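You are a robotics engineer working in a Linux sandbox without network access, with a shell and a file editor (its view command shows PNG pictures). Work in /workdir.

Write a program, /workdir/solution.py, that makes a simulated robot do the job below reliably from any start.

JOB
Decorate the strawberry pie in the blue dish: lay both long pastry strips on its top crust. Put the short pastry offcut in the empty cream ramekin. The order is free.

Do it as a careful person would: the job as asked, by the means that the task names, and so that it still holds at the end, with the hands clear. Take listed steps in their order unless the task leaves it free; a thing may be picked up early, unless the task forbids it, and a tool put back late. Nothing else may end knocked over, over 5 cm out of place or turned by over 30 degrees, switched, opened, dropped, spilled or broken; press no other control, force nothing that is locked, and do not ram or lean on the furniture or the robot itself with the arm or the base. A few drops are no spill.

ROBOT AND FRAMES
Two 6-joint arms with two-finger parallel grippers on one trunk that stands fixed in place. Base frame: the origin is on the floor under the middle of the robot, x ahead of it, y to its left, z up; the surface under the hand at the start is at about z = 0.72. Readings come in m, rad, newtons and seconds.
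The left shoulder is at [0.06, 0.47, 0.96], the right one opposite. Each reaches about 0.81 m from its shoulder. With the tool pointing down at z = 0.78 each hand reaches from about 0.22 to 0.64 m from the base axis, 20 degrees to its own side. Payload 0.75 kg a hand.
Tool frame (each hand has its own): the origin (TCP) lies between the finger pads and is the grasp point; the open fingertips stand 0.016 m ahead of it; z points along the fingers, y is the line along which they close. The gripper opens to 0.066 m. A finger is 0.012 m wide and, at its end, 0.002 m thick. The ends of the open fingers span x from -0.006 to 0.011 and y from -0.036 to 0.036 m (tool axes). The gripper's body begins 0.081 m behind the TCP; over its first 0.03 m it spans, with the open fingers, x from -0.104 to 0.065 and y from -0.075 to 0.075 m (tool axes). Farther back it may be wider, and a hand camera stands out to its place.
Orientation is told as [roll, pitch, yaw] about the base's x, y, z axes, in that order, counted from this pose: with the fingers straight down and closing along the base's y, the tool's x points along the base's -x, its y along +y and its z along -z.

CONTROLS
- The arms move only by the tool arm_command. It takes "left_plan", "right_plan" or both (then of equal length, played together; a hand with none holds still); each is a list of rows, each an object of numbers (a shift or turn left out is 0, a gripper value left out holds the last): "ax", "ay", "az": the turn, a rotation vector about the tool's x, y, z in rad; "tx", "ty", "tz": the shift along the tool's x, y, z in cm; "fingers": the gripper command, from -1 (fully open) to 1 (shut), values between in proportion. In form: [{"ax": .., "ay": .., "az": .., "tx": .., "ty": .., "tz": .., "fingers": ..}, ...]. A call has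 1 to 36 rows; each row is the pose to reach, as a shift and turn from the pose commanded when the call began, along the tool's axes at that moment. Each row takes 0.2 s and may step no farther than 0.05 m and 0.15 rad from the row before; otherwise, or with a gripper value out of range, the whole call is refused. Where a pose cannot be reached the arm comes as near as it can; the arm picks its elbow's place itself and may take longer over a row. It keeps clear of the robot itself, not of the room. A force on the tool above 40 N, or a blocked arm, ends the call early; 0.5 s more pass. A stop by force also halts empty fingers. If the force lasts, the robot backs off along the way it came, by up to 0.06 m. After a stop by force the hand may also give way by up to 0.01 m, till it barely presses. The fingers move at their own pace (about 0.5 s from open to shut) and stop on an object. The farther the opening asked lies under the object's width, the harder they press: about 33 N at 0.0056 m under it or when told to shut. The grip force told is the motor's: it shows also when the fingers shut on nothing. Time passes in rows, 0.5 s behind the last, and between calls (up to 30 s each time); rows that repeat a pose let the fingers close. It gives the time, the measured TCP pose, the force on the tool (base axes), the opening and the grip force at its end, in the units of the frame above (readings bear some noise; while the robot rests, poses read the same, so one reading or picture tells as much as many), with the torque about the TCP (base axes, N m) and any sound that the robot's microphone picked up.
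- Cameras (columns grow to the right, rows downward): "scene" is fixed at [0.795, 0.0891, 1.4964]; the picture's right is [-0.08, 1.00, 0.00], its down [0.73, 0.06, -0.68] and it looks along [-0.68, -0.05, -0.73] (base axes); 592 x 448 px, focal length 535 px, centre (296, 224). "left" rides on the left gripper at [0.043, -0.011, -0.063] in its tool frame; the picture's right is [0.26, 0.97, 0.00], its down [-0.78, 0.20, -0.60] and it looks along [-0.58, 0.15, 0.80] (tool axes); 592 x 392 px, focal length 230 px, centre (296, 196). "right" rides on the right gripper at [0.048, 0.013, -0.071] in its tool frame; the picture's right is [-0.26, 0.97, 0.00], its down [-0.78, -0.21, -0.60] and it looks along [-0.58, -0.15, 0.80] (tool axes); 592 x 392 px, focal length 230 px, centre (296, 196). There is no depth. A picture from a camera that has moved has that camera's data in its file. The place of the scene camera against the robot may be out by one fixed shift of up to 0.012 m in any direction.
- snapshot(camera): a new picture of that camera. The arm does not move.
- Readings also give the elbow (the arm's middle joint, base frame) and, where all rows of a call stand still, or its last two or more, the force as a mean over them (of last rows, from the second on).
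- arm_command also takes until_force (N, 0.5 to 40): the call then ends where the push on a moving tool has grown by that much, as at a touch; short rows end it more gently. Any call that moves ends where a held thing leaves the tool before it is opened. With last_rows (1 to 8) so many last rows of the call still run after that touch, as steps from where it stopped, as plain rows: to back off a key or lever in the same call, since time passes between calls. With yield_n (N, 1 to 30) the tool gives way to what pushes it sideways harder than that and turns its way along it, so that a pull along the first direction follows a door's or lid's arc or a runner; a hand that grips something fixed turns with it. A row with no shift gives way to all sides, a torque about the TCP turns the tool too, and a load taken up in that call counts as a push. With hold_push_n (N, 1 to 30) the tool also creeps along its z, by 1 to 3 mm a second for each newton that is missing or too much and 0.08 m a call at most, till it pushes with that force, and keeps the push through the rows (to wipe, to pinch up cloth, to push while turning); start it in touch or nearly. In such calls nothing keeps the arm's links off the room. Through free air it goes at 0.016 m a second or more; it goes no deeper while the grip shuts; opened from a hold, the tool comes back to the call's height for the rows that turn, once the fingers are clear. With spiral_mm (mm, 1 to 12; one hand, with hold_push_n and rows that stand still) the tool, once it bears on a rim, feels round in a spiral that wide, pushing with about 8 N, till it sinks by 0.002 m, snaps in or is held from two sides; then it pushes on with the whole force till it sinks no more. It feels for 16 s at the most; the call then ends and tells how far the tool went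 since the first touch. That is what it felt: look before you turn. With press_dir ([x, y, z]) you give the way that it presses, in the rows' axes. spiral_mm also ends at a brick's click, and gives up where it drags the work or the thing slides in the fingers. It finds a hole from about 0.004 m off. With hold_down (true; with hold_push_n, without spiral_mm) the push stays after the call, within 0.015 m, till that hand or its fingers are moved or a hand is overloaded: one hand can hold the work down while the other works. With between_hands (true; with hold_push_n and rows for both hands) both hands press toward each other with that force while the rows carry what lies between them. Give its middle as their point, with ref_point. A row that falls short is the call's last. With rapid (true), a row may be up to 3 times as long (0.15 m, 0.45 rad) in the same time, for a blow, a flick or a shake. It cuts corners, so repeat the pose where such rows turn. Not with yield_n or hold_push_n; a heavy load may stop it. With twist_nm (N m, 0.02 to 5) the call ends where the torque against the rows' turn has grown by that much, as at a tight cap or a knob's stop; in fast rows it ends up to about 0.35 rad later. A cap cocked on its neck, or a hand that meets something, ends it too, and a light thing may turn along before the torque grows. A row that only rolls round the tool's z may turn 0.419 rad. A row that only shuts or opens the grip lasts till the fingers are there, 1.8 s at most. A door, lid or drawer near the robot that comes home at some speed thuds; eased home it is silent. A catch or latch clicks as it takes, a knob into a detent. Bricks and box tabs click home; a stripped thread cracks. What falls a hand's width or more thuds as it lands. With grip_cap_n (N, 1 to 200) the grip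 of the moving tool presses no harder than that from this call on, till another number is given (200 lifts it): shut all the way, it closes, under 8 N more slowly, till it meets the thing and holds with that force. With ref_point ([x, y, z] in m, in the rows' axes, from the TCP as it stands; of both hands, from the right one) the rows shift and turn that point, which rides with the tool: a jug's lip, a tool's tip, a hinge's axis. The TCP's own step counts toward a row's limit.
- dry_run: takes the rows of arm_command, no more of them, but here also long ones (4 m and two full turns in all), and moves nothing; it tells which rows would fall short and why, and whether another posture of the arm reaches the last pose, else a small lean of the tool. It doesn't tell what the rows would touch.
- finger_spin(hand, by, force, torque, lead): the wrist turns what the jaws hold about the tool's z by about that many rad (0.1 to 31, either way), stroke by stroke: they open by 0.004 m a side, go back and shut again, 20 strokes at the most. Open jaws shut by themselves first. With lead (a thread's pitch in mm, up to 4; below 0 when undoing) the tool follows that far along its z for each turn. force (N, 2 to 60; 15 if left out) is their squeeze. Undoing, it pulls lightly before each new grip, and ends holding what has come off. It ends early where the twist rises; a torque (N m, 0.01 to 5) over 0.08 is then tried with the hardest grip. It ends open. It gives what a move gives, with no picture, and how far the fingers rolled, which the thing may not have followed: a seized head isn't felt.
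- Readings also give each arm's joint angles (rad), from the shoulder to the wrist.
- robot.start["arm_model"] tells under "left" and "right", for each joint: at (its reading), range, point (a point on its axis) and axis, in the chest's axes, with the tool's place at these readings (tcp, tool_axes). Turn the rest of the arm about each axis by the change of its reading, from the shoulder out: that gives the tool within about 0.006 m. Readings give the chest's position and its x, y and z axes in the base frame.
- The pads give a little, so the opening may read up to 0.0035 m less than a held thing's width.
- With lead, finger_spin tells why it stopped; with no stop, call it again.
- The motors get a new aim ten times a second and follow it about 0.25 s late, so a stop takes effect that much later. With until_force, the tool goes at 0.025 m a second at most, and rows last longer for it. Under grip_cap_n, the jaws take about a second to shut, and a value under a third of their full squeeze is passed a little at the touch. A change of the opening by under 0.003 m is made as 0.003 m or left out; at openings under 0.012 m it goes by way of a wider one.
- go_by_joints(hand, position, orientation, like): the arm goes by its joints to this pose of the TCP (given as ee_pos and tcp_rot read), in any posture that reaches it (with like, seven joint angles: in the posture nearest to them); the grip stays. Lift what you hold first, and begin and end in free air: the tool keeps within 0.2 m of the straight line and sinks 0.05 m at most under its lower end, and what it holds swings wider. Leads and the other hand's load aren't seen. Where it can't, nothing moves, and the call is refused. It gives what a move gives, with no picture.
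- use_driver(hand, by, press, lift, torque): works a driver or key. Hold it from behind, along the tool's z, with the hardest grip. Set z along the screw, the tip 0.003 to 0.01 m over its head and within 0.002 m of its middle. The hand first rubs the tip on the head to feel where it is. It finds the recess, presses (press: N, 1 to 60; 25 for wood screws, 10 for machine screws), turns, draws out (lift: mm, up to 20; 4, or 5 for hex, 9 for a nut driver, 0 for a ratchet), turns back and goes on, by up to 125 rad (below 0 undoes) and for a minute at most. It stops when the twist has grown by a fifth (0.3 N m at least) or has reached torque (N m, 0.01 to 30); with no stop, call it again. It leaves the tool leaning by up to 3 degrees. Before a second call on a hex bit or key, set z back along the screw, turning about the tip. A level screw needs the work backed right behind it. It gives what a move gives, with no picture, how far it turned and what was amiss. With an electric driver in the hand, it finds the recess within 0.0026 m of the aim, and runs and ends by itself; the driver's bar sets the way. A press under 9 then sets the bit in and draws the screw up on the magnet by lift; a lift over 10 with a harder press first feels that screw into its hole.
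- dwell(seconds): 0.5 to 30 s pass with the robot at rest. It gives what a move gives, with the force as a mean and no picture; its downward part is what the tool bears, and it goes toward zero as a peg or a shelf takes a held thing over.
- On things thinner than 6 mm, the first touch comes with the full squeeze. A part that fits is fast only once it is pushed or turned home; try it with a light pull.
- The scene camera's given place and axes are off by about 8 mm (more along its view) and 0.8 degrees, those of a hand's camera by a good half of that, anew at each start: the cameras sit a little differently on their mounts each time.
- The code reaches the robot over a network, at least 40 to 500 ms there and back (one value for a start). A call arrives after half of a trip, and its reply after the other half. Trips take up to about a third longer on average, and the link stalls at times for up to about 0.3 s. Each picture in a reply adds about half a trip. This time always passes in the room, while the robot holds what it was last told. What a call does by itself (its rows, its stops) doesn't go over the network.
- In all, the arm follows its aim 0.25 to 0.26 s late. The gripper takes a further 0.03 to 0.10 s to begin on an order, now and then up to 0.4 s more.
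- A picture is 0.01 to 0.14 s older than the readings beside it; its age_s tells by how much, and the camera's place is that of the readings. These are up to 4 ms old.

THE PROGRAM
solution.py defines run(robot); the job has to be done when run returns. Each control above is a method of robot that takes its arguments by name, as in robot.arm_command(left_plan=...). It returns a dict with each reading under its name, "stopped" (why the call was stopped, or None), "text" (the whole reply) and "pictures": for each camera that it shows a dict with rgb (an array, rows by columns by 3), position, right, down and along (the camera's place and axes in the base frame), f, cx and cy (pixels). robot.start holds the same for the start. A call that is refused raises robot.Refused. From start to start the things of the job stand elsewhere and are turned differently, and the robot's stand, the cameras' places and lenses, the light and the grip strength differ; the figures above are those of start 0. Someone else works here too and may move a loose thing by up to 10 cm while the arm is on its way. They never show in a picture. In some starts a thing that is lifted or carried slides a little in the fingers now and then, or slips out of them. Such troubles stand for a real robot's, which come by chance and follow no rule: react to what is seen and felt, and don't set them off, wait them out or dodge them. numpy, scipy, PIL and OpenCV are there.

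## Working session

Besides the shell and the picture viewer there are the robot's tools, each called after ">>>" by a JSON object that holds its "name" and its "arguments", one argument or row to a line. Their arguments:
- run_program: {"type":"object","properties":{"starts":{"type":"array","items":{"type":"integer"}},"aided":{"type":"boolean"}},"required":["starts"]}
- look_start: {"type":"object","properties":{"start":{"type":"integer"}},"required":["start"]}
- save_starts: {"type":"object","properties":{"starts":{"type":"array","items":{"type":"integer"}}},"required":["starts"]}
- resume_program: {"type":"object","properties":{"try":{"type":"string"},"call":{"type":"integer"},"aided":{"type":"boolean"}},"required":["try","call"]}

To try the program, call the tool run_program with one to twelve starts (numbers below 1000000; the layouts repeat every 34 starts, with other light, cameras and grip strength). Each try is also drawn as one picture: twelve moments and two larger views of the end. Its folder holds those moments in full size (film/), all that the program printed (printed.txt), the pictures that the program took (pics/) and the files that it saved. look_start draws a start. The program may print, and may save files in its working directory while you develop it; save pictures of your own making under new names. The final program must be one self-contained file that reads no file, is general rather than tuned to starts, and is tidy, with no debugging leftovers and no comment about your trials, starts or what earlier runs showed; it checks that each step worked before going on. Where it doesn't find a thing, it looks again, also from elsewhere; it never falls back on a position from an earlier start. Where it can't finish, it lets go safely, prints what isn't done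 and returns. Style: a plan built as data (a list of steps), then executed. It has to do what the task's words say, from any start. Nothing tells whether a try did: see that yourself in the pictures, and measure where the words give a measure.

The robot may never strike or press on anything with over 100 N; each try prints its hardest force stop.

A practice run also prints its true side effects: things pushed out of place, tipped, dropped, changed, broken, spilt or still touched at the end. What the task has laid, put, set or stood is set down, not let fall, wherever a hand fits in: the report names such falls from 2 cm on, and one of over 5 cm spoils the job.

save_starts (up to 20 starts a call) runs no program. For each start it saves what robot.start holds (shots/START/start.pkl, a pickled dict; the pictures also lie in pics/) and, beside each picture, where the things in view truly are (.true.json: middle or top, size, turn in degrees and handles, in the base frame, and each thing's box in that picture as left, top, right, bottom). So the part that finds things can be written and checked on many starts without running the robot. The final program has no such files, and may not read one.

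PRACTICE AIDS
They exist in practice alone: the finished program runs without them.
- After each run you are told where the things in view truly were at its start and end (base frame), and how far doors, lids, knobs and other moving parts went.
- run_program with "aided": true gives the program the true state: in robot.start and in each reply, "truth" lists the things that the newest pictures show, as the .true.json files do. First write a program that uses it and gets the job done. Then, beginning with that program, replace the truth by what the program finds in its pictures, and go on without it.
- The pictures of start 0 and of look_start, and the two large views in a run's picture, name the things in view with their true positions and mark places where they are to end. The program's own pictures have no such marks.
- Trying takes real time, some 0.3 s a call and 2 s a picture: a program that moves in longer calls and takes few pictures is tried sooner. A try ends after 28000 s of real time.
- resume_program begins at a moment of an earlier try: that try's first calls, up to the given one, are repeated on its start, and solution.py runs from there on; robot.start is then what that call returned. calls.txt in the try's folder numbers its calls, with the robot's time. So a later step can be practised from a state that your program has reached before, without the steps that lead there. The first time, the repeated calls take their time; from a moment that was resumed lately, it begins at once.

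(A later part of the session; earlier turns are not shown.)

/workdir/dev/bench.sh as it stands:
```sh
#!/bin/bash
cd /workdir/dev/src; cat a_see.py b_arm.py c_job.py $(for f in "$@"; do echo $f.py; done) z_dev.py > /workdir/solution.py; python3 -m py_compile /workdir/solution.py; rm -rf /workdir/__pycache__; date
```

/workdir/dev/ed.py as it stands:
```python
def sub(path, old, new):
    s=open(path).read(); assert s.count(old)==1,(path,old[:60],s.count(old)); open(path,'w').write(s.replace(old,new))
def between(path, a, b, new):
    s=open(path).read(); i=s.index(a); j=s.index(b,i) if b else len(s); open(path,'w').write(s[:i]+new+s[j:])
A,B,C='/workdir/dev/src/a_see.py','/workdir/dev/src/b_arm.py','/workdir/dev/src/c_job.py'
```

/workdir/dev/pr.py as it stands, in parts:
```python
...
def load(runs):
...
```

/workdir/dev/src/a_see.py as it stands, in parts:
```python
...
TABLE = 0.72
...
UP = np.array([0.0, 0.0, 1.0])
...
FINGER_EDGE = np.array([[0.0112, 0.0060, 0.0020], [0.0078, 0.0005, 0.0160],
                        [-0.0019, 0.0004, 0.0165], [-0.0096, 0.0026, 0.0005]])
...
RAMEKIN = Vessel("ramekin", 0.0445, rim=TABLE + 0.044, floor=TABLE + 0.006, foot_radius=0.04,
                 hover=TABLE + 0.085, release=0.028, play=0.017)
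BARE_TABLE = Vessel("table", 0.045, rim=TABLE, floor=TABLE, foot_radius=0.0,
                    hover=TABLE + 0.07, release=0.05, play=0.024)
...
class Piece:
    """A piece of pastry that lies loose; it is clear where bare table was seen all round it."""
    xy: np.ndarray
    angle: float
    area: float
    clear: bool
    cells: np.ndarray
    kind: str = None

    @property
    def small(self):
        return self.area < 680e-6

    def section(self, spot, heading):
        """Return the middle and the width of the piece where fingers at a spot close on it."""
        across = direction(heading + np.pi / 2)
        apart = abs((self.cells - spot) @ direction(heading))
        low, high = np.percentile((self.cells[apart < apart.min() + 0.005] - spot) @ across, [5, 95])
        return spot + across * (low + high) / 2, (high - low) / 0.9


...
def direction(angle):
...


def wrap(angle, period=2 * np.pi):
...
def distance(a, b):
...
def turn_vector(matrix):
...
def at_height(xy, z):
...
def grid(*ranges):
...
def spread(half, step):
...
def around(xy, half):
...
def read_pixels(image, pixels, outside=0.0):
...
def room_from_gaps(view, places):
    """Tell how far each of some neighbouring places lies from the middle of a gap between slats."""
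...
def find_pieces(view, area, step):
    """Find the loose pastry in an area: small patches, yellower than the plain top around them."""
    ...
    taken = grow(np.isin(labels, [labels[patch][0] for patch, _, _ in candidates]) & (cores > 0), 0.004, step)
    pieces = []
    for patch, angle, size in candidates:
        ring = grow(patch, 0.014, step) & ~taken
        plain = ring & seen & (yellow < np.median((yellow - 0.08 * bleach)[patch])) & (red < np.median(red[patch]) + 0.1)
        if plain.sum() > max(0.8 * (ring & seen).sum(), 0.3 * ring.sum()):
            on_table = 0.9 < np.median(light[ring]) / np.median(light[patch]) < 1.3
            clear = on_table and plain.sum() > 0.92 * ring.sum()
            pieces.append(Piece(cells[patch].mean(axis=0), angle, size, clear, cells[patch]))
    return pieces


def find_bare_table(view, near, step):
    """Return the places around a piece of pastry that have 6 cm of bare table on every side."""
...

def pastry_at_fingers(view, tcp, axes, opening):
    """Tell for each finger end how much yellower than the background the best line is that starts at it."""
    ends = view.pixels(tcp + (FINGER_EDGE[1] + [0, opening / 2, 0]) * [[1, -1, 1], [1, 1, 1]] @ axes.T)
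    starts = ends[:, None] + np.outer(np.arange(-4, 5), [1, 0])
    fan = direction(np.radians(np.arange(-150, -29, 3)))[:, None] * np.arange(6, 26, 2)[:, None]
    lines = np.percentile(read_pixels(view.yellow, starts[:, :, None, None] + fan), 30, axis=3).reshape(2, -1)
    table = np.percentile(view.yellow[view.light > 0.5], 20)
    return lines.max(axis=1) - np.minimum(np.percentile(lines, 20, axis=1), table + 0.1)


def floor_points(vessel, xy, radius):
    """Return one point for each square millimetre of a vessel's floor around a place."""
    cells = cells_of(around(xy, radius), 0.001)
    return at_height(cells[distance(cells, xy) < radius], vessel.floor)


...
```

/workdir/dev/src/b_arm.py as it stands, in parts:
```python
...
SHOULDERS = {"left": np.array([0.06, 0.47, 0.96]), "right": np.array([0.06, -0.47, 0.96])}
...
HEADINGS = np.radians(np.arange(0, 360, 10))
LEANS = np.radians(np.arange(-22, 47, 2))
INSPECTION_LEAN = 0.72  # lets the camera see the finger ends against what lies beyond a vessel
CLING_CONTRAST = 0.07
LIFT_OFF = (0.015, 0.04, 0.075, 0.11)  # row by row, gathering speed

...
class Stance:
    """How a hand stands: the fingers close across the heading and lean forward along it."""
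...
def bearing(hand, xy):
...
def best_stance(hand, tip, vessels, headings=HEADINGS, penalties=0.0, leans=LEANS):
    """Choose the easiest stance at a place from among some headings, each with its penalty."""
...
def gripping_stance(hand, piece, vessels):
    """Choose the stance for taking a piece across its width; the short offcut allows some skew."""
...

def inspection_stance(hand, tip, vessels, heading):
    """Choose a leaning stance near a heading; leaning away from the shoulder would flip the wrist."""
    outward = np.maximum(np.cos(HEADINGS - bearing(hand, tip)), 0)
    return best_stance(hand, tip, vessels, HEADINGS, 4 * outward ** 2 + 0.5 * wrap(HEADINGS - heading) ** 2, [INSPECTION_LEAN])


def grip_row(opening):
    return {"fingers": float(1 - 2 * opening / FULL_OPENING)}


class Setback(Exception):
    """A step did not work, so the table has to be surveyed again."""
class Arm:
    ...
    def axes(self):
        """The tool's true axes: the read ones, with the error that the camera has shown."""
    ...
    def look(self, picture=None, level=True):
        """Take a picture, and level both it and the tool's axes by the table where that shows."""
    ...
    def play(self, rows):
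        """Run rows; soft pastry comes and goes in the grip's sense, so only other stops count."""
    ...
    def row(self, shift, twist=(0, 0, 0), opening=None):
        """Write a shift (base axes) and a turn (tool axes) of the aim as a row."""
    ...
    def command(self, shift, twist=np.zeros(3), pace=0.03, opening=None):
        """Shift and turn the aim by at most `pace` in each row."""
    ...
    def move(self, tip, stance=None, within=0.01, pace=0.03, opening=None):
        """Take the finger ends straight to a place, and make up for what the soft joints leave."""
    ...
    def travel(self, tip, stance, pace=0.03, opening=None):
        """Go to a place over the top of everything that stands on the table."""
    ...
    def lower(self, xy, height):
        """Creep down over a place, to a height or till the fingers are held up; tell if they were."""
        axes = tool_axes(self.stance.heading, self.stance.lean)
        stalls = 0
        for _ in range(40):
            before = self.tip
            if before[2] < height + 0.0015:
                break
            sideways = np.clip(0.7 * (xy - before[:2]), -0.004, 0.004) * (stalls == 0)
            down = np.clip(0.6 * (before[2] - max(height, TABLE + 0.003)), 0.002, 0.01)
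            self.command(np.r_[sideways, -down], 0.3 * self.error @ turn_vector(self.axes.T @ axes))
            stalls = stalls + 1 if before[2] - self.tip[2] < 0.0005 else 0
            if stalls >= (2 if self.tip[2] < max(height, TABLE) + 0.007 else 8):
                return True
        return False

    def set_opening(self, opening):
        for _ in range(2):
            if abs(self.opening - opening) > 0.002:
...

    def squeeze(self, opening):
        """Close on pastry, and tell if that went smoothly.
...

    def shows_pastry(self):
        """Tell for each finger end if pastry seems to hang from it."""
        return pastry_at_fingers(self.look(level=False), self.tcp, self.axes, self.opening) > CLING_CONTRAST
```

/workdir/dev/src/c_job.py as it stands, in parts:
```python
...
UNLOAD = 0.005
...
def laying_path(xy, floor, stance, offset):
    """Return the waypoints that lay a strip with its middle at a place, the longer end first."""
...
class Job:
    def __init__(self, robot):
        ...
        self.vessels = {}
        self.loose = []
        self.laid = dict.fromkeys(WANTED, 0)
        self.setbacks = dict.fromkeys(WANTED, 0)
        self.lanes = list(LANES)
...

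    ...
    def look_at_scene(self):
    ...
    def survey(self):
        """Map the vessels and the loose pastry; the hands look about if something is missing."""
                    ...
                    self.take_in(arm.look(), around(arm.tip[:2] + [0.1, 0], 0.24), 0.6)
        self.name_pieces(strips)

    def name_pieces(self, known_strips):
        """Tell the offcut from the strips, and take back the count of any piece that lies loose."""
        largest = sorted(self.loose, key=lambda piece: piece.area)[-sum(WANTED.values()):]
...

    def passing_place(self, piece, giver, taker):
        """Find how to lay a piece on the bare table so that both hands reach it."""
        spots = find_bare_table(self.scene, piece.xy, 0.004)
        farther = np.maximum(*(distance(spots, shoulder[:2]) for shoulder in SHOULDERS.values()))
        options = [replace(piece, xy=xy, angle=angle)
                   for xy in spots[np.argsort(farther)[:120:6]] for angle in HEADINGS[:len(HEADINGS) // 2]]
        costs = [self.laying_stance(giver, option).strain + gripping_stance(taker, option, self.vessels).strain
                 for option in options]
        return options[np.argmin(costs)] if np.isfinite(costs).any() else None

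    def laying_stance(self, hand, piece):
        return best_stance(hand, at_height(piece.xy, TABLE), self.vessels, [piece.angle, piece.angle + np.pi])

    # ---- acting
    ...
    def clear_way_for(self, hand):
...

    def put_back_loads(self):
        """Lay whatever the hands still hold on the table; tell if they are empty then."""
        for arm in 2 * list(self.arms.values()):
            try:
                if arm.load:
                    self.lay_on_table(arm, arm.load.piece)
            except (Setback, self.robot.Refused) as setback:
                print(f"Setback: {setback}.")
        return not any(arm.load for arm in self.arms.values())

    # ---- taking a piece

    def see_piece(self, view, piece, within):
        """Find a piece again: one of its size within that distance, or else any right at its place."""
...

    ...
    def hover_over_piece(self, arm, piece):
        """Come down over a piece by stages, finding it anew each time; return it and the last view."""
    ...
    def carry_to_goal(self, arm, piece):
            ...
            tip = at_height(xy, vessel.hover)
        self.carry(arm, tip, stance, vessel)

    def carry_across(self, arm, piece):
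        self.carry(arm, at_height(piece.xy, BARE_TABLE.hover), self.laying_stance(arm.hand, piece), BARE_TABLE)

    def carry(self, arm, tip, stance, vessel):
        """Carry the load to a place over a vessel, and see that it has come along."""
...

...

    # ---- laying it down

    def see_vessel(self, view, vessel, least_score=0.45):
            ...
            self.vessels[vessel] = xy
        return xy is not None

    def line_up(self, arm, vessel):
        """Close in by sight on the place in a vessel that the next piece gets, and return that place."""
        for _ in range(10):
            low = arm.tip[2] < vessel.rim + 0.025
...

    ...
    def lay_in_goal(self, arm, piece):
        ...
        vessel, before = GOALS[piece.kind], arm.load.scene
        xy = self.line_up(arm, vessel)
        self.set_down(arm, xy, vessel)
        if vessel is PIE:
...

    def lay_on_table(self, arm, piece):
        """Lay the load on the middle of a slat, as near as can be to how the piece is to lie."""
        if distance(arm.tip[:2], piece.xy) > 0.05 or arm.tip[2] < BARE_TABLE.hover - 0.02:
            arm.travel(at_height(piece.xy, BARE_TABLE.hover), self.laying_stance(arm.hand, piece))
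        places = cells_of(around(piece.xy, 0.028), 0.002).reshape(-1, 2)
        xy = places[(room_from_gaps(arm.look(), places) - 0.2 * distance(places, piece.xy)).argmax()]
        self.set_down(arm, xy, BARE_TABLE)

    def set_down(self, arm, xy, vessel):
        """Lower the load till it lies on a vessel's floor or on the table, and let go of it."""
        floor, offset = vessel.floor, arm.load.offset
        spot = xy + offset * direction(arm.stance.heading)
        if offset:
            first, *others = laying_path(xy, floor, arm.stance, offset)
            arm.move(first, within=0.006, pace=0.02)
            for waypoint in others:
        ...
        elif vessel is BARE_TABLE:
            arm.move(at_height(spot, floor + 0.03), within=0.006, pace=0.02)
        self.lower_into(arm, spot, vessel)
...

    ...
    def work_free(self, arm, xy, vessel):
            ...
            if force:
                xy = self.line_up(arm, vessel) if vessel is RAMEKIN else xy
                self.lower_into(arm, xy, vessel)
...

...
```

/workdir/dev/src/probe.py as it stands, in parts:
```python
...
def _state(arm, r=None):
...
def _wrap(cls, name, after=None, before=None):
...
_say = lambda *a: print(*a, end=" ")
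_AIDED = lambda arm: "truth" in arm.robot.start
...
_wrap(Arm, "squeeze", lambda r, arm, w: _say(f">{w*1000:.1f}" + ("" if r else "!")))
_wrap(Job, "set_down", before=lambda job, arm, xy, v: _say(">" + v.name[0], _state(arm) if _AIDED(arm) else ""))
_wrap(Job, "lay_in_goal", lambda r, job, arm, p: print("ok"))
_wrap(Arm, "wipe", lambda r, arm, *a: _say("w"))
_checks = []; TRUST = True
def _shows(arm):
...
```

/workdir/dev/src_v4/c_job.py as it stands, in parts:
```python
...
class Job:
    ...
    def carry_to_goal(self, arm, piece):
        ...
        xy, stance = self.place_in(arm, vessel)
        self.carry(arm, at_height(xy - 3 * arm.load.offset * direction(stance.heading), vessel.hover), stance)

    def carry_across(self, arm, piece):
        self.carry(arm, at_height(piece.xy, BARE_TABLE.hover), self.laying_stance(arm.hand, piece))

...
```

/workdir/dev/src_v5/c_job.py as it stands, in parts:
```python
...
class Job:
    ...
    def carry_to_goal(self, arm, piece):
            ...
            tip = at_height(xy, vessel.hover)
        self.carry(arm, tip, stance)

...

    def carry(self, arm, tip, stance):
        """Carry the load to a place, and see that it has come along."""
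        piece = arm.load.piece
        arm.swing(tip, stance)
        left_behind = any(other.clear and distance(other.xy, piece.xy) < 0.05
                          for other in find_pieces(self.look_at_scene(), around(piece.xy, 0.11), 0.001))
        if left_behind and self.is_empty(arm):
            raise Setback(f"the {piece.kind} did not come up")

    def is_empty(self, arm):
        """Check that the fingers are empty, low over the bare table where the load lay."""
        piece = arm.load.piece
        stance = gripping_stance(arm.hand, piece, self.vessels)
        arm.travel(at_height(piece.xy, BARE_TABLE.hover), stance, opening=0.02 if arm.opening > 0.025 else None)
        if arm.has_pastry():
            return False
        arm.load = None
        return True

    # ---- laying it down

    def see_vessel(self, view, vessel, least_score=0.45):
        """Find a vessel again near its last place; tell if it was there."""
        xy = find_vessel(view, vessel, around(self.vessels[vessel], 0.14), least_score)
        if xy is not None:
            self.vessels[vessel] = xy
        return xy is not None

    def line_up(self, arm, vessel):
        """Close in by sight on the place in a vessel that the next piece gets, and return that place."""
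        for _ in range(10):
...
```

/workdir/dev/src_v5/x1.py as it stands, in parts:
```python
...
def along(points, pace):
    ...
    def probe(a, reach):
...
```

```bash
cd /workdir && cat > /tmp/e.py <<'E'
import sys; sys.path.insert(0,'/workdir/dev')
from ed import *
sub(A,"    cells: np.ndarray\n    kind","    cells: np.ndarray\n    yellow: float  # as the camera that found it sees it\n    kind")
sub(A,"size, clear, cells[patch]))","size, clear, cells[patch], np.median(yellow[patch])))")
between(A,"def pastry_at_fingers","def floor_points",'''def yellow_at_fingers(views, tcp, axes, opening):
    """Return the yellowness of what stays at the finger ends in several views, while the background shifts."""
    ends = views[-1].pixels(tcp + (FINGER_EDGE[1] + [0, opening / 2, 0]) * [[1, -1, 1], [1, 1, 1]] @ axes.T)
    beyond = grid(np.arange(-19, 20), np.arange(-19, -4)).reshape(-1, 2)
    pixels = ends[:, None] + beyond[np.hypot(*beyond.T) < 20]
    yellow = np.min([read_pixels(cv2.dilate(view.yellow, np.ones((5, 5))), pixels) for view in views], axis=0)
    return np.percentile(yellow, 94, axis=1).max()


''')
between(B,"def inspection_stance","def grip_row",'''def inspection_stance(hand, tip, vessels, heading, bare_table):
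    """Choose a stance near a heading in which the camera sees the finger ends against the bare table."""
    background = tip[:2] + 2.5 * (tip[2] - TABLE) * direction(HEADINGS)
    clutter = distance(background[:, None], bare_table).min(axis=1, initial=0.15) / 0.03
    outward = np.maximum(np.cos(HEADINGS - bearing(hand, tip)), 0)  # leaning that way flips the wrist
    penalties = clutter ** 2 + 4 * outward ** 2 + 0.5 * wrap(HEADINGS - heading) ** 2
    return best_stance(hand, tip, vessels, HEADINGS, penalties, [max(lean for _, lean in GLANCES)])


''')
between(B,"INSPECTION_LEAN =","LIFT_OFF =","GLANCES = ((-0.16, 0.7), (0.16, 0.75), (0.0, 0.82))  # turn and lean for seeing the finger ends past a rim\n")
between(B,"\n    def shows_pastry",None,"")
between(B,"        stalls = 0\n","    def set_opening",'''        stalls, least = 0, np.inf
        for _ in range(40):
            before = self.tip
            if before[2] < height + 0.0015:
                break
            sideways = np.clip(0.7 * (xy - before[:2]), -0.004, 0.004) * (stalls == 0)
            down = np.clip(0.6 * (before[2] - max(height, TABLE + 0.003)), 0.002, 0.01)
            self.command(np.r_[sideways, -down], 0.3 * self.error @ turn_vector(self.axes.T @ axes))
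            stalls, least = (stalls + 1, least) if before[2] - self.tip[2] < 0.0005 else (0, self.push)
            if stalls >= (2 if self.tip[2] < max(height, TABLE) + 0.007 or self.push > least + 5 else 8):
                return True
        return False

''')
sub(C,"        self.loose = []\n        self.laid","        self.loose = []\n        self.bare_table = np.empty((0, 2))\n        self.laid")
sub(C,"        self.name_pieces(strips)\n","        self.name_pieces(strips)\n        if self.loose:\n            self.bare_table = find_bare_table(self.scene, self.loose[0].xy, 0.004)\n")
between(C,"    def passing_place","    def laying_stance",'''    def passing_place(self, piece, giver, taker):
        """Find how to lay a piece on the bare table so that both hands reach it, above all the taker."""
        reaches = {hand: distance(self.bare_table, shoulder[:2]) for hand, shoulder in SHOULDERS.items()}
        spots = self.bare_table[np.argsort(np.maximum(reaches[giver] - 0.09, reaches[taker]))[:180:9]]
        options = [replace(piece, xy=xy, angle=angle) for xy in spots for angle in HEADINGS[:len(HEADINGS) // 2]]
        costs = [0.2 * self.laying_stance(giver, option).strain + gripping_stance(taker, option, self.vessels).strain
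                 for option in options]
        return options[np.argmin(costs)] if np.isfinite(costs).any() else None

''')
between(C,"    def put_back_loads","    # ---- taking a piece",'''    def put_back_loads(self):
        """Lay whatever the hands still hold back on the table; tell if they are empty then."""
        for arm in 2 * list(self.arms.values()):
            try:
                if arm.load and not self.is_empty_at_source(arm):
                    self.lay_on_table(arm, arm.load.piece)
            except (Setback, self.robot.Refused) as setback:
                print(f"Setback: {setback}.")
        return not any(arm.load for arm in self.arms.values())

''')
s=open(C).read().replace("self.carry(arm, tip, stance, vessel)","self.carry(arm, tip, stance)").replace("self.laying_stance(arm.hand, piece), BARE_TABLE)","self.laying_stance(arm.hand, piece))"); open(C,'w').write(s)
between(C,"    def carry(self","    # ---- laying it down",'''    def carry(self, arm, tip, stance):
        """Carry the load to a place, and see that it has come along."""
        piece = arm.load.piece
        arm.swing(tip, stance)
        left_behind = any(other.clear and distance(other.xy, piece.xy) < 0.05
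                          for other in find_pieces(self.look_at_scene(), around(piece.xy, 0.11), 0.001))
        if left_behind and self.is_empty_at_source(arm):
            raise Setback(f"the {piece.kind} did not come up")

    def is_empty_at_source(self, arm):
        piece = arm.load.piece
        arm.travel(at_height(piece.xy, BARE_TABLE.hover), gripping_stance(arm.hand, piece, self.vessels))
        return self.is_empty(arm, piece.xy, BARE_TABLE)

    def is_empty(self, arm, xy, vessel):
        """Check, low over a place in a vessel, that nothing of the load's colour hangs from the fingers."""
        upright, over = arm.stance, at_height(xy, vessel.rim + 0.005 + 0.5 * vessel.radius)
        heading = inspection_stance(arm.hand, over, self.vessels, upright.heading, self.bare_table).heading
        arm.move(over, pace=0.015)
        views = []
        for swing, lean in GLANCES:
            tip = over + at_height((0.008 + 0.36 * vessel.radius) * direction(heading), 0.0)
            arm.move(tip, Stance(heading + swing, lean), 0.008, 0.02)
            views.append(arm.look(level=False))
        if yellow_at_fingers(views, arm.tcp, arm.axes, arm.opening) < arm.load.piece.yellow - 0.08:
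            arm.load = None
        arm.move(over, upright, pace=0.025)
        return arm.load is None

''')
sub(C,'''and return that place."""
        for _ in range(10):''','''with the stance for it."""
        for _ in range(10):''')
sub(C,"                return xy\n            else:","                return xy, stance\n            else:")
sub(C,'''        xy = self.line_up(arm, vessel)
        self.set_down(arm, xy, vessel)''','''        xy, stance = self.line_up(arm, vessel)
        self.set_down(arm, xy, stance, vessel)''')
sub(C,'''            xy = self.line_up(arm, vessel)
            arrived''','''            xy, _ = self.line_up(arm, vessel)
            arrived''')
sub(C,"self.set_down(arm, xy, BARE_TABLE)","self.set_down(arm, xy, self.laying_stance(arm.hand, replace(piece, xy=xy)), BARE_TABLE)")
sub(C,"def set_down(self, arm, xy, vessel):","def set_down(self, arm, xy, stance, vessel):")
sub(C,'''offset * direction(arm.stance.heading)
        if offset:
            first, *others = laying_path(xy, floor, arm.stance, offset)
            arm.move(first, within=0.006, pace=0.02)''','''offset * direction(stance.heading)
        if offset:
            first, *others = laying_path(xy, floor, stance, offset)
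            arm.move(first, stance, 0.006, 0.02)''')
sub(C,"arm.move(at_height(spot, floor + 0.03), within=0.006, pace=0.02)","arm.move(at_height(spot, floor + 0.03), stance, 0.006, 0.02)")
sub(C,"xy = self.line_up(arm, vessel) if vessel is RAMEKIN else xy","xy = self.line_up(arm, vessel)[0] if vessel is RAMEKIN else xy")
sub(C,'''        return best_stance(hand, at_height(piece.xy, TABLE), self.vessels, [piece.angle, piece.angle + np.pi])
''','''        return best_stance(hand, at_height(piece.xy, TABLE), self.vessels, [piece.angle, piece.angle + np.pi])
''')
P='/workdir/dev/src/probe.py'
sub(P,"lambda job, arm, xy, v: _say","lambda job, arm, xy, st, v: _say")
between(P,"_checks = []",None,'''_checks, _now = [], {}
_yaf = yellow_at_fingers
def yellow_at_fingers(views, tcp, axes, opening):
    arm = _now["arm"]; s = _yaf(views, tcp, axes, opening); st = _state(arm) if _AIDED(arm) else ""
    _checks.append(dict(views=[dict(rgb=v.rgb, position=v.position, cam=v.axes, f=v.focal, centre=v.centre) for v in views], tcp=tcp, axes=axes, opening=opening, state=st, score=s - arm.load.piece.yellow, ref=arm.load.piece.yellow))
    _pickle.dump(_checks, open("checks.pkl", "wb")); _say(f"{st}:{_checks[-1]['score']*100:+.0f}")
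    return s
_wrap(Job, "is_empty", before=lambda job, arm, *a: _now.update(arm=arm))
''')
E
python3 /tmp/e.py && cat > dev/src/z1.py <<'E'


def run(robot):
    job = Job(robot); job.survey(); arm = job.arms["left"]; job.clear_way_for("left")
    rng = np.random.default_rng(int(abs(robot.start["left_wrist_force"][0]) * 1e5 + abs(robot.start["left_ee_pos"][0]) * 1e4) + SEED); out = []
    piece = [p for p in job.loose if p.kind == KIND]; piece = max(piece, key=lambda p: distance(p.xy, SHOULDERS["left"][:2]))
    def st():
        r = robot.snapshot(camera="left"); T = [t for t in r["truth"] if t["name"] == "pastry " + KIND]; R["pics"].append(r["pictures"]["left"]["rgb"][20:260, 176:416])
        if not T: return "?"
        t = min(T, key=lambda t: distance(t["centre"], arm.tip)); c = np.array(t["corners"]); R["T"].append(t)
        return ("H" if t["top_z"] > max(arm.tip[2] - 0.014, TABLE + 0.012) else "f") + f"{distance(c[:, None], c).max()*1000:.0f}"
    for key in list(rng.permutation(list(STYLES)))[:TRIES]:
        S = dict(DEFAULT, **STYLES[key]); R = dict(key=key, pics=[], T=[]); out.append(R)
        try:
            piece, view = job.hover_over_piece(arm, piece); ahead = direction(arm.stance.heading)
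            offsets = spread(0.016, 0.001); gap = offsets[room_from_gaps(view, piece.xy + offsets[:, None] * ahead).argmin()]
            spot = piece.xy + (eval(S["at"]) + 0.005 * np.sin(arm.stance.lean)) * ahead
            arm.move(at_height(spot, TABLE + 0.016), within=0.005, pace=0.015)
            close_up = job.see_piece(arm.look(level=False), piece, 0.02) or piece
            spot, W = close_up.section(spot, arm.stance.heading)
            arm.lower(spot, TABLE - 0.012); R["z"] = arm.tip[2] - TABLE; eval(S["pre"]); st(); R["tip"] = arm.tip; R["ahead"] = ahead
            w = eval(S["w"]); ok = arm.squeeze(w); st()
            eval(S["post"])
            arm.play([arm.row(l * UP - 0.6 * l * at_height(ahead, 0)) for l in S["lift"]]); a = st()
            arm.command(at_height(-0.1 * ahead, 0), pace=0.04); R["res"] = b = st()
            print(key, f"l{np.degrees(arm.stance.lean):.0f} g{gap*1000:.0f} z{R['z']*1000:.1f} {W*1000:.1f}>{w*1000:.1f}{'' if ok else '!'}", a, b, end=" | ")
            if a[0] == "H": break
        except Setback as e:
            print(key, e); break
    _pickle.dump(out, open("out.pkl", "wb"))
SEED, TRIES, KIND = 0, 3, "offcut"
DEFAULT = dict(at="0", pre="arm.command(UNLOAD * UP)", w="0.75 * W - 0.0015", post="0", lift=(0.008, 0.02, 0.04, 0.07))
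E
cat > dev/src/m.py <<'E'
STYLES = {"base": {}, "gap": dict(at="gap"), "tight": dict(w="0.005"), "gaptight": dict(at="gap", w="0.005"),
          "press": dict(pre="0", w="0.5 * W"), "off": dict(at="-np.copysign(0.004, gap)", w="0.5 * W")}
E
dev/bench.sh z1 m
```

```text
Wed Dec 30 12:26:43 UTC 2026
```

>>> {"name": "run_program", "arguments": {
  "starts": [4,6,13,17,18,38,40,47,51,52,72,74],
  "aided": true
}}

```text
start 4: the program ran to its end; ended at 81 s after 104 calls; force stops 0; side effects: offcut is still touched; picture: runs/063_start4/film.png
truly, at the start (base frame, m): pastry offcut middle [0.671, 0.077, 0.722]; ramekin middle [0.615, -0.098, 0.743], turned 6.0 degrees; pastry strip middle [0.581, 0.125, 0.722]; strawberry pie middle [0.378, 0.36, 0.753]; pastry strip middle [0.646, 0.201, 0.722]; pie dish middle [0.38, 0.358, 0.751], turned 45.0 degrees; baking sheet middle [0.396, 0.368, 0.729], turned 45.0 degrees
truly, at the end (base frame, m): pastry offcut middle [0.529, 0.164, 0.771]; ramekin middle [0.615, -0.098, 0.743], turned 6.0 degrees; pastry strip middle [0.581, 0.125, 0.722]; strawberry pie middle [0.378, 0.36, 0.753]; pastry strip middle [0.646, 0.201, 0.722]; pie dish middle [0.38, 0.358, 0.751], turned 45.0 degrees; baking sheet middle [0.396, 0.368, 0.729], turned 45.0 degrees
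base l42 g-1 z4.3 13.1>8.3 f37 f37 | press l42 g-1 z4.3 13.8>6.9 f43 f43 | gap l36 g15 z4.1 9.7>5.8! H39 H40 | calls 105 real 109

start 6: the program ran to its end; ended at 35 s after 31 calls; force stops 0; side effects: offcut is still touched; picture: runs/063_start6/film.png
truly, at the start (base frame, m): pastry offcut middle [0.671, 0.077, 0.722]; ramekin middle [0.684, -0.159, 0.743], turned 76.0 degrees; pastry strip middle [0.581, 0.125, 0.722]; strawberry pie middle [0.378, 0.36, 0.753]; pastry strip middle [0.646, 0.201, 0.722]; pie dish middle [0.38, 0.358, 0.751], turned 45.0 degrees; baking sheet middle [0.396, 0.368, 0.729], turned 45.0 degrees
truly, at the end (base frame, m): pastry offcut middle [0.542, 0.152, 0.759]; ramekin middle [0.684, -0.159, 0.743], turned 76.0 degrees; pastry strip middle [0.581, 0.125, 0.722]; strawberry pie middle [0.378, 0.36, 0.753]; pastry strip middle [0.646, 0.201, 0.722]; pie dish middle [0.38, 0.358, 0.751], turned 45.0 degrees; baking sheet middle [0.396, 0.368, 0.729], turned 45.0 degrees
press l42 g0 z4.1 13.6>6.8 H41 H39 | calls 32 real 49

start 13: the program ran to its end; ended at 76 s after 67 calls; force stops 0; side effects: offcut is still touched; picture: runs/063_start13/film.png
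truly, at the start (base frame, m): pastry offcut middle [0.671, 0.077, 0.722]; ramekin middle [0.647, -0.142, 0.743], turned -91.0 degrees; pastry strip middle [0.581, 0.126, 0.722]; strawberry pie middle [0.378, 0.36, 0.753]; pastry strip middle [0.646, 0.201, 0.722]; pie dish middle [0.38, 0.358, 0.751], turned 45.0 degrees; baking sheet middle [0.396, 0.368, 0.729], turned 45.0 degrees
truly, at the end (base frame, m): pastry offcut middle [0.542, 0.15, 0.769]; ramekin middle [0.647, -0.142, 0.743], turned -91.0 degrees; pastry strip middle [0.581, 0.126, 0.722]; strawberry pie middle [0.378, 0.36, 0.753]; pastry strip middle [0.646, 0.201, 0.722]; pie dish middle [0.38, 0.358, 0.751], turned 45.0 degrees; baking sheet middle [0.396, 0.368, 0.729], turned 45.0 degrees
gap l42 g-1 z5.1 14.3>9.3! f39 f39 | off l42 g-2 z5.3 12.9>6.4 H40 H38 | calls 68 real 95

start 17: the program ran to its end; ended at 36 s after 32 calls; force stops 0; side effects: offcut is still touched; picture: runs/063_start17/film.png
truly, at the start (base frame, m): pastry offcut middle [0.671, 0.077, 0.722]; ramekin middle [0.57, -0.103, 0.743], turned -26.0 degrees; pastry strip middle [0.581, 0.125, 0.722]; strawberry pie middle [0.378, 0.36, 0.753]; pastry strip middle [0.646, 0.201, 0.722]; pie dish middle [0.38, 0.358, 0.751], turned 45.0 degrees; baking sheet middle [0.396, 0.368, 0.729], turned 45.0 degrees
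truly, at the end (base frame, m): pastry offcut middle [0.53, 0.135, 0.766]; ramekin middle [0.57, -0.103, 0.743], turned -26.0 degrees; pastry strip middle [0.581, 0.125, 0.722]; strawberry pie middle [0.378, 0.36, 0.753]; pastry strip middle [0.646, 0.201, 0.722]; pie dish middle [0.38, 0.358, 0.751], turned 45.0 degrees; baking sheet middle [0.396, 0.368, 0.729], turned 45.0 degrees
off l40 g0 z3.2 14.2>7.1! H33 H31 | calls 33 real 51

start 18: the program ran to its end; ended at 94 s after 102 calls; force stops 0; side effects: offcut is still touched; picture: runs/063_start18/film.png
truly, at the start (base frame, m): pastry offcut middle [0.671, 0.077, 0.722]; ramekin middle [0.624, -0.102, 0.743], turned -125.0 degrees; pastry strip middle [0.581, 0.125, 0.722]; strawberry pie middle [0.378, 0.36, 0.753]; pastry strip middle [0.646, 0.201, 0.722]; pie dish middle [0.38, 0.358, 0.751], turned 45.0 degrees; baking sheet middle [0.396, 0.368, 0.729], turned 45.0 degrees
truly, at the end (base frame, m): pastry offcut middle [0.527, 0.162, 0.77]; ramekin middle [0.624, -0.102, 0.743], turned -125.0 degrees; pastry strip middle [0.581, 0.125, 0.722]; strawberry pie middle [0.378, 0.36, 0.753]; pastry strip middle [0.646, 0.201, 0.722]; pie dish middle [0.38, 0.358, 0.751], turned 45.0 degrees; baking sheet middle [0.396, 0.368, 0.729], turned 45.0 degrees
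gap l42 g0 z4.2 14.0>9.0! f37 f37 | tight l44 g-2 z5.0 13.8>5.0! f41 f40 | press l36 g16 z3.6 9.9>5.0! H38 H38 | calls 103 real 143

start 38: the program ran to its end; ended at 29 s after 30 calls; force stops 0; side effects: offcut is still touched; picture: runs/063_start38/film.png
truly, at the start (base frame, m): pastry offcut middle [0.671, 0.077, 0.722]; ramekin middle [0.615, -0.098, 0.743], turned 6.0 degrees; pastry strip middle [0.581, 0.125, 0.722]; strawberry pie middle [0.378, 0.36, 0.753]; pastry strip middle [0.646, 0.201, 0.722]; pie dish middle [0.38, 0.358, 0.751], turned 45.0 degrees; baking sheet middle [0.396, 0.368, 0.729], turned 45.0 degrees
truly, at the end (base frame, m): pastry offcut middle [0.533, 0.138, 0.764]; ramekin middle [0.615, -0.098, 0.743], turned 6.0 degrees; pastry strip middle [0.581, 0.125, 0.722]; strawberry pie middle [0.378, 0.36, 0.753]; pastry strip middle [0.646, 0.201, 0.722]; pie dish middle [0.38, 0.358, 0.751], turned 45.0 degrees; baking sheet middle [0.396, 0.368, 0.729], turned 45.0 degrees
tight l42 g0 z4.5 13.6>5.0! H34 H36 | calls 31 real 69

start 40: the program ran to its end; ended at 48 s after 58 calls; force stops 0; side effects: offcut is still touched; picture: runs/063_start40/film.png
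truly, at the start (base frame, m): pastry offcut middle [0.671, 0.077, 0.722]; ramekin middle [0.684, -0.159, 0.743], turned 76.0 degrees; pastry strip middle [0.581, 0.125, 0.722]; strawberry pie middle [0.378, 0.36, 0.753]; pastry strip middle [0.646, 0.201, 0.722]; pie dish middle [0.38, 0.358, 0.751], turned 45.0 degrees; baking sheet middle [0.396, 0.368, 0.729], turned 45.0 degrees
truly, at the end (base frame, m): pastry offcut middle [0.54, 0.184, 0.781]; ramekin middle [0.684, -0.159, 0.743], turned 76.0 degrees; pastry strip middle [0.581, 0.125, 0.722]; strawberry pie middle [0.378, 0.36, 0.753]; pastry strip middle [0.646, 0.201, 0.722]; pie dish middle [0.38, 0.358, 0.751], turned 45.0 degrees; baking sheet middle [0.396, 0.368, 0.729], turned 45.0 degrees
gaptight l42 g0 z3.7 13.7>5.0! f41 f41 | press l34 g16 z2.6 12.6>6.3! H50 H50 | calls 59 real 77

start 47: the program ran to its end; ended at 58 s after 65 calls; force stops 0; side effects: offcut is still touched; picture: runs/063_start47/film.png
truly, at the start (base frame, m): pastry offcut middle [0.671, 0.077, 0.722]; ramekin middle [0.647, -0.142, 0.743], turned -91.0 degrees; pastry strip middle [0.581, 0.126, 0.722]; strawberry pie middle [0.378, 0.36, 0.753]; pastry strip middle [0.646, 0.201, 0.722]; pie dish middle [0.38, 0.358, 0.751], turned 45.0 degrees; baking sheet middle [0.396, 0.368, 0.729], turned 45.0 degrees
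truly, at the end (base frame, m): pastry offcut middle [0.528, 0.139, 0.754]; ramekin middle [0.647, -0.142, 0.743], turned -91.0 degrees; pastry strip middle [0.581, 0.126, 0.722]; strawberry pie middle [0.378, 0.36, 0.753]; pastry strip middle [0.646, 0.201, 0.722]; pie dish middle [0.38, 0.358, 0.751], turned 45.0 degrees; baking sheet middle [0.396, 0.368, 0.729], turned 45.0 degrees
base l42 g0 z5.1 13.8>8.8! f40 f40 | tight l42 g-1 z6.7 12.5>5.0! H42 H45 | calls 66 real 99

start 51: the program ran to its end; ended at 40 s after 44 calls; force stops 0; side effects: none; picture: runs/063_start51/film.png
truly, at the start (base frame, m): pastry offcut middle [0.671, 0.077, 0.722]; ramekin middle [0.57, -0.103, 0.743], turned -26.0 degrees; pastry strip middle [0.581, 0.125, 0.722]; strawberry pie middle [0.378, 0.36, 0.753]; pastry strip middle [0.646, 0.201, 0.722]; pie dish middle [0.38, 0.358, 0.751], turned 45.0 degrees; baking sheet middle [0.396, 0.368, 0.729], turned 45.0 degrees
truly, at the end (base frame, m): pastry offcut middle [0.62, 0.109, 0.722]; ramekin middle [0.57, -0.103, 0.743], turned -26.0 degrees; pastry strip middle [0.581, 0.125, 0.722]; strawberry pie middle [0.378, 0.36, 0.753]; pastry strip middle [0.646, 0.201, 0.722]; pie dish middle [0.38, 0.358, 0.751], turned 45.0 degrees; baking sheet middle [0.396, 0.368, 0.729], turned 45.0 degrees
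tight l40 g0 z3.1 13.8>5.0! f45 f46 | gap the offcut is not where it was
calls 45 real 67

start 52: the program ran to its end; ended at 77 s after 55 calls; force stops 0; side effects: offcut is still touched; picture: runs/063_start52/film.png
truly, at the start (base frame, m): pastry offcut middle [0.671, 0.077, 0.722]; ramekin middle [0.624, -0.102, 0.743], turned -125.0 degrees; pastry strip middle [0.581, 0.125, 0.722]; strawberry pie middle [0.378, 0.36, 0.753]; pastry strip middle [0.646, 0.201, 0.722]; pie dish middle [0.38, 0.358, 0.751], turned 45.0 degrees; baking sheet middle [0.396, 0.368, 0.729], turned 45.0 degrees
truly, at the end (base frame, m): pastry offcut middle [0.546, 0.165, 0.761]; ramekin middle [0.624, -0.102, 0.743], turned -125.0 degrees; pastry strip middle [0.581, 0.125, 0.722]; strawberry pie middle [0.378, 0.36, 0.753]; pastry strip middle [0.646, 0.201, 0.722]; pie dish middle [0.38, 0.358, 0.751], turned 45.0 degrees; baking sheet middle [0.396, 0.368, 0.729], turned 45.0 degrees
gaptight l44 g-1 z4.2 14.0>5.0! H44 H45 | calls 56 real 112

start 72: the program ran to its end; ended at 81 s after 101 calls; force stops 0; side effects: none; picture: runs/063_start72/film.png
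truly, at the start (base frame, m): pastry offcut middle [0.671, 0.077, 0.722]; ramekin middle [0.615, -0.098, 0.743], turned 6.0 degrees; pastry strip middle [0.581, 0.125, 0.722]; strawberry pie middle [0.378, 0.36, 0.753]; pastry strip middle [0.646, 0.201, 0.722]; pie dish middle [0.38, 0.358, 0.751], turned 45.0 degrees; baking sheet middle [0.396, 0.368, 0.729], turned 45.0 degrees
truly, at the end (base frame, m): pastry offcut middle [0.672, 0.079, 0.722]; ramekin middle [0.615, -0.098, 0.743], turned 6.0 degrees; pastry strip middle [0.581, 0.125, 0.722]; strawberry pie middle [0.378, 0.36, 0.753]; pastry strip middle [0.646, 0.201, 0.722]; pie dish middle [0.38, 0.358, 0.751], turned 45.0 degrees; baking sheet middle [0.396, 0.368, 0.729], turned 45.0 degrees
gap l42 g0 z4.2 13.9>8.9 f38 f38 | base l42 g0 z4.3 14.1>9.1 f38 f38 | off l42 g0 z4.9 14.6>7.3! f42 f42 | calls 102 real 104

start 74: the program ran to its end; ended at 87 s after 88 calls; force stops 0; side effects: none; picture: runs/063_start74/film.png
truly, at the start (base frame, m): pastry offcut middle [0.671, 0.077, 0.722]; ramekin middle [0.684, -0.159, 0.743], turned 76.0 degrees; pastry strip middle [0.581, 0.125, 0.722]; strawberry pie middle [0.378, 0.36, 0.753]; pastry strip middle [0.646, 0.201, 0.722]; pie dish middle [0.38, 0.358, 0.751], turned 45.0 degrees; baking sheet middle [0.396, 0.368, 0.729], turned 45.0 degrees
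truly, at the end (base frame, m): pastry offcut middle [0.612, 0.125, 0.723]; ramekin middle [0.684, -0.159, 0.743], turned 76.0 degrees; pastry strip middle [0.575, 0.13, 0.722]; strawberry pie middle [0.378, 0.36, 0.753]; pastry strip middle [0.646, 0.201, 0.722]; baking sheet middle [0.396, 0.368, 0.729], turned 45.0 degrees; pie dish middle [0.38, 0.358, 0.751], turned 45.0 degrees
gap l42 g0 z4.8 13.2>8.4 f39 f39 | gaptight l42 g-1 z3.7 12.6>5.0! f40 f40 | base l34 g2 z2.6 13.4>8.6 f42 f42 | calls 89 real 151
```

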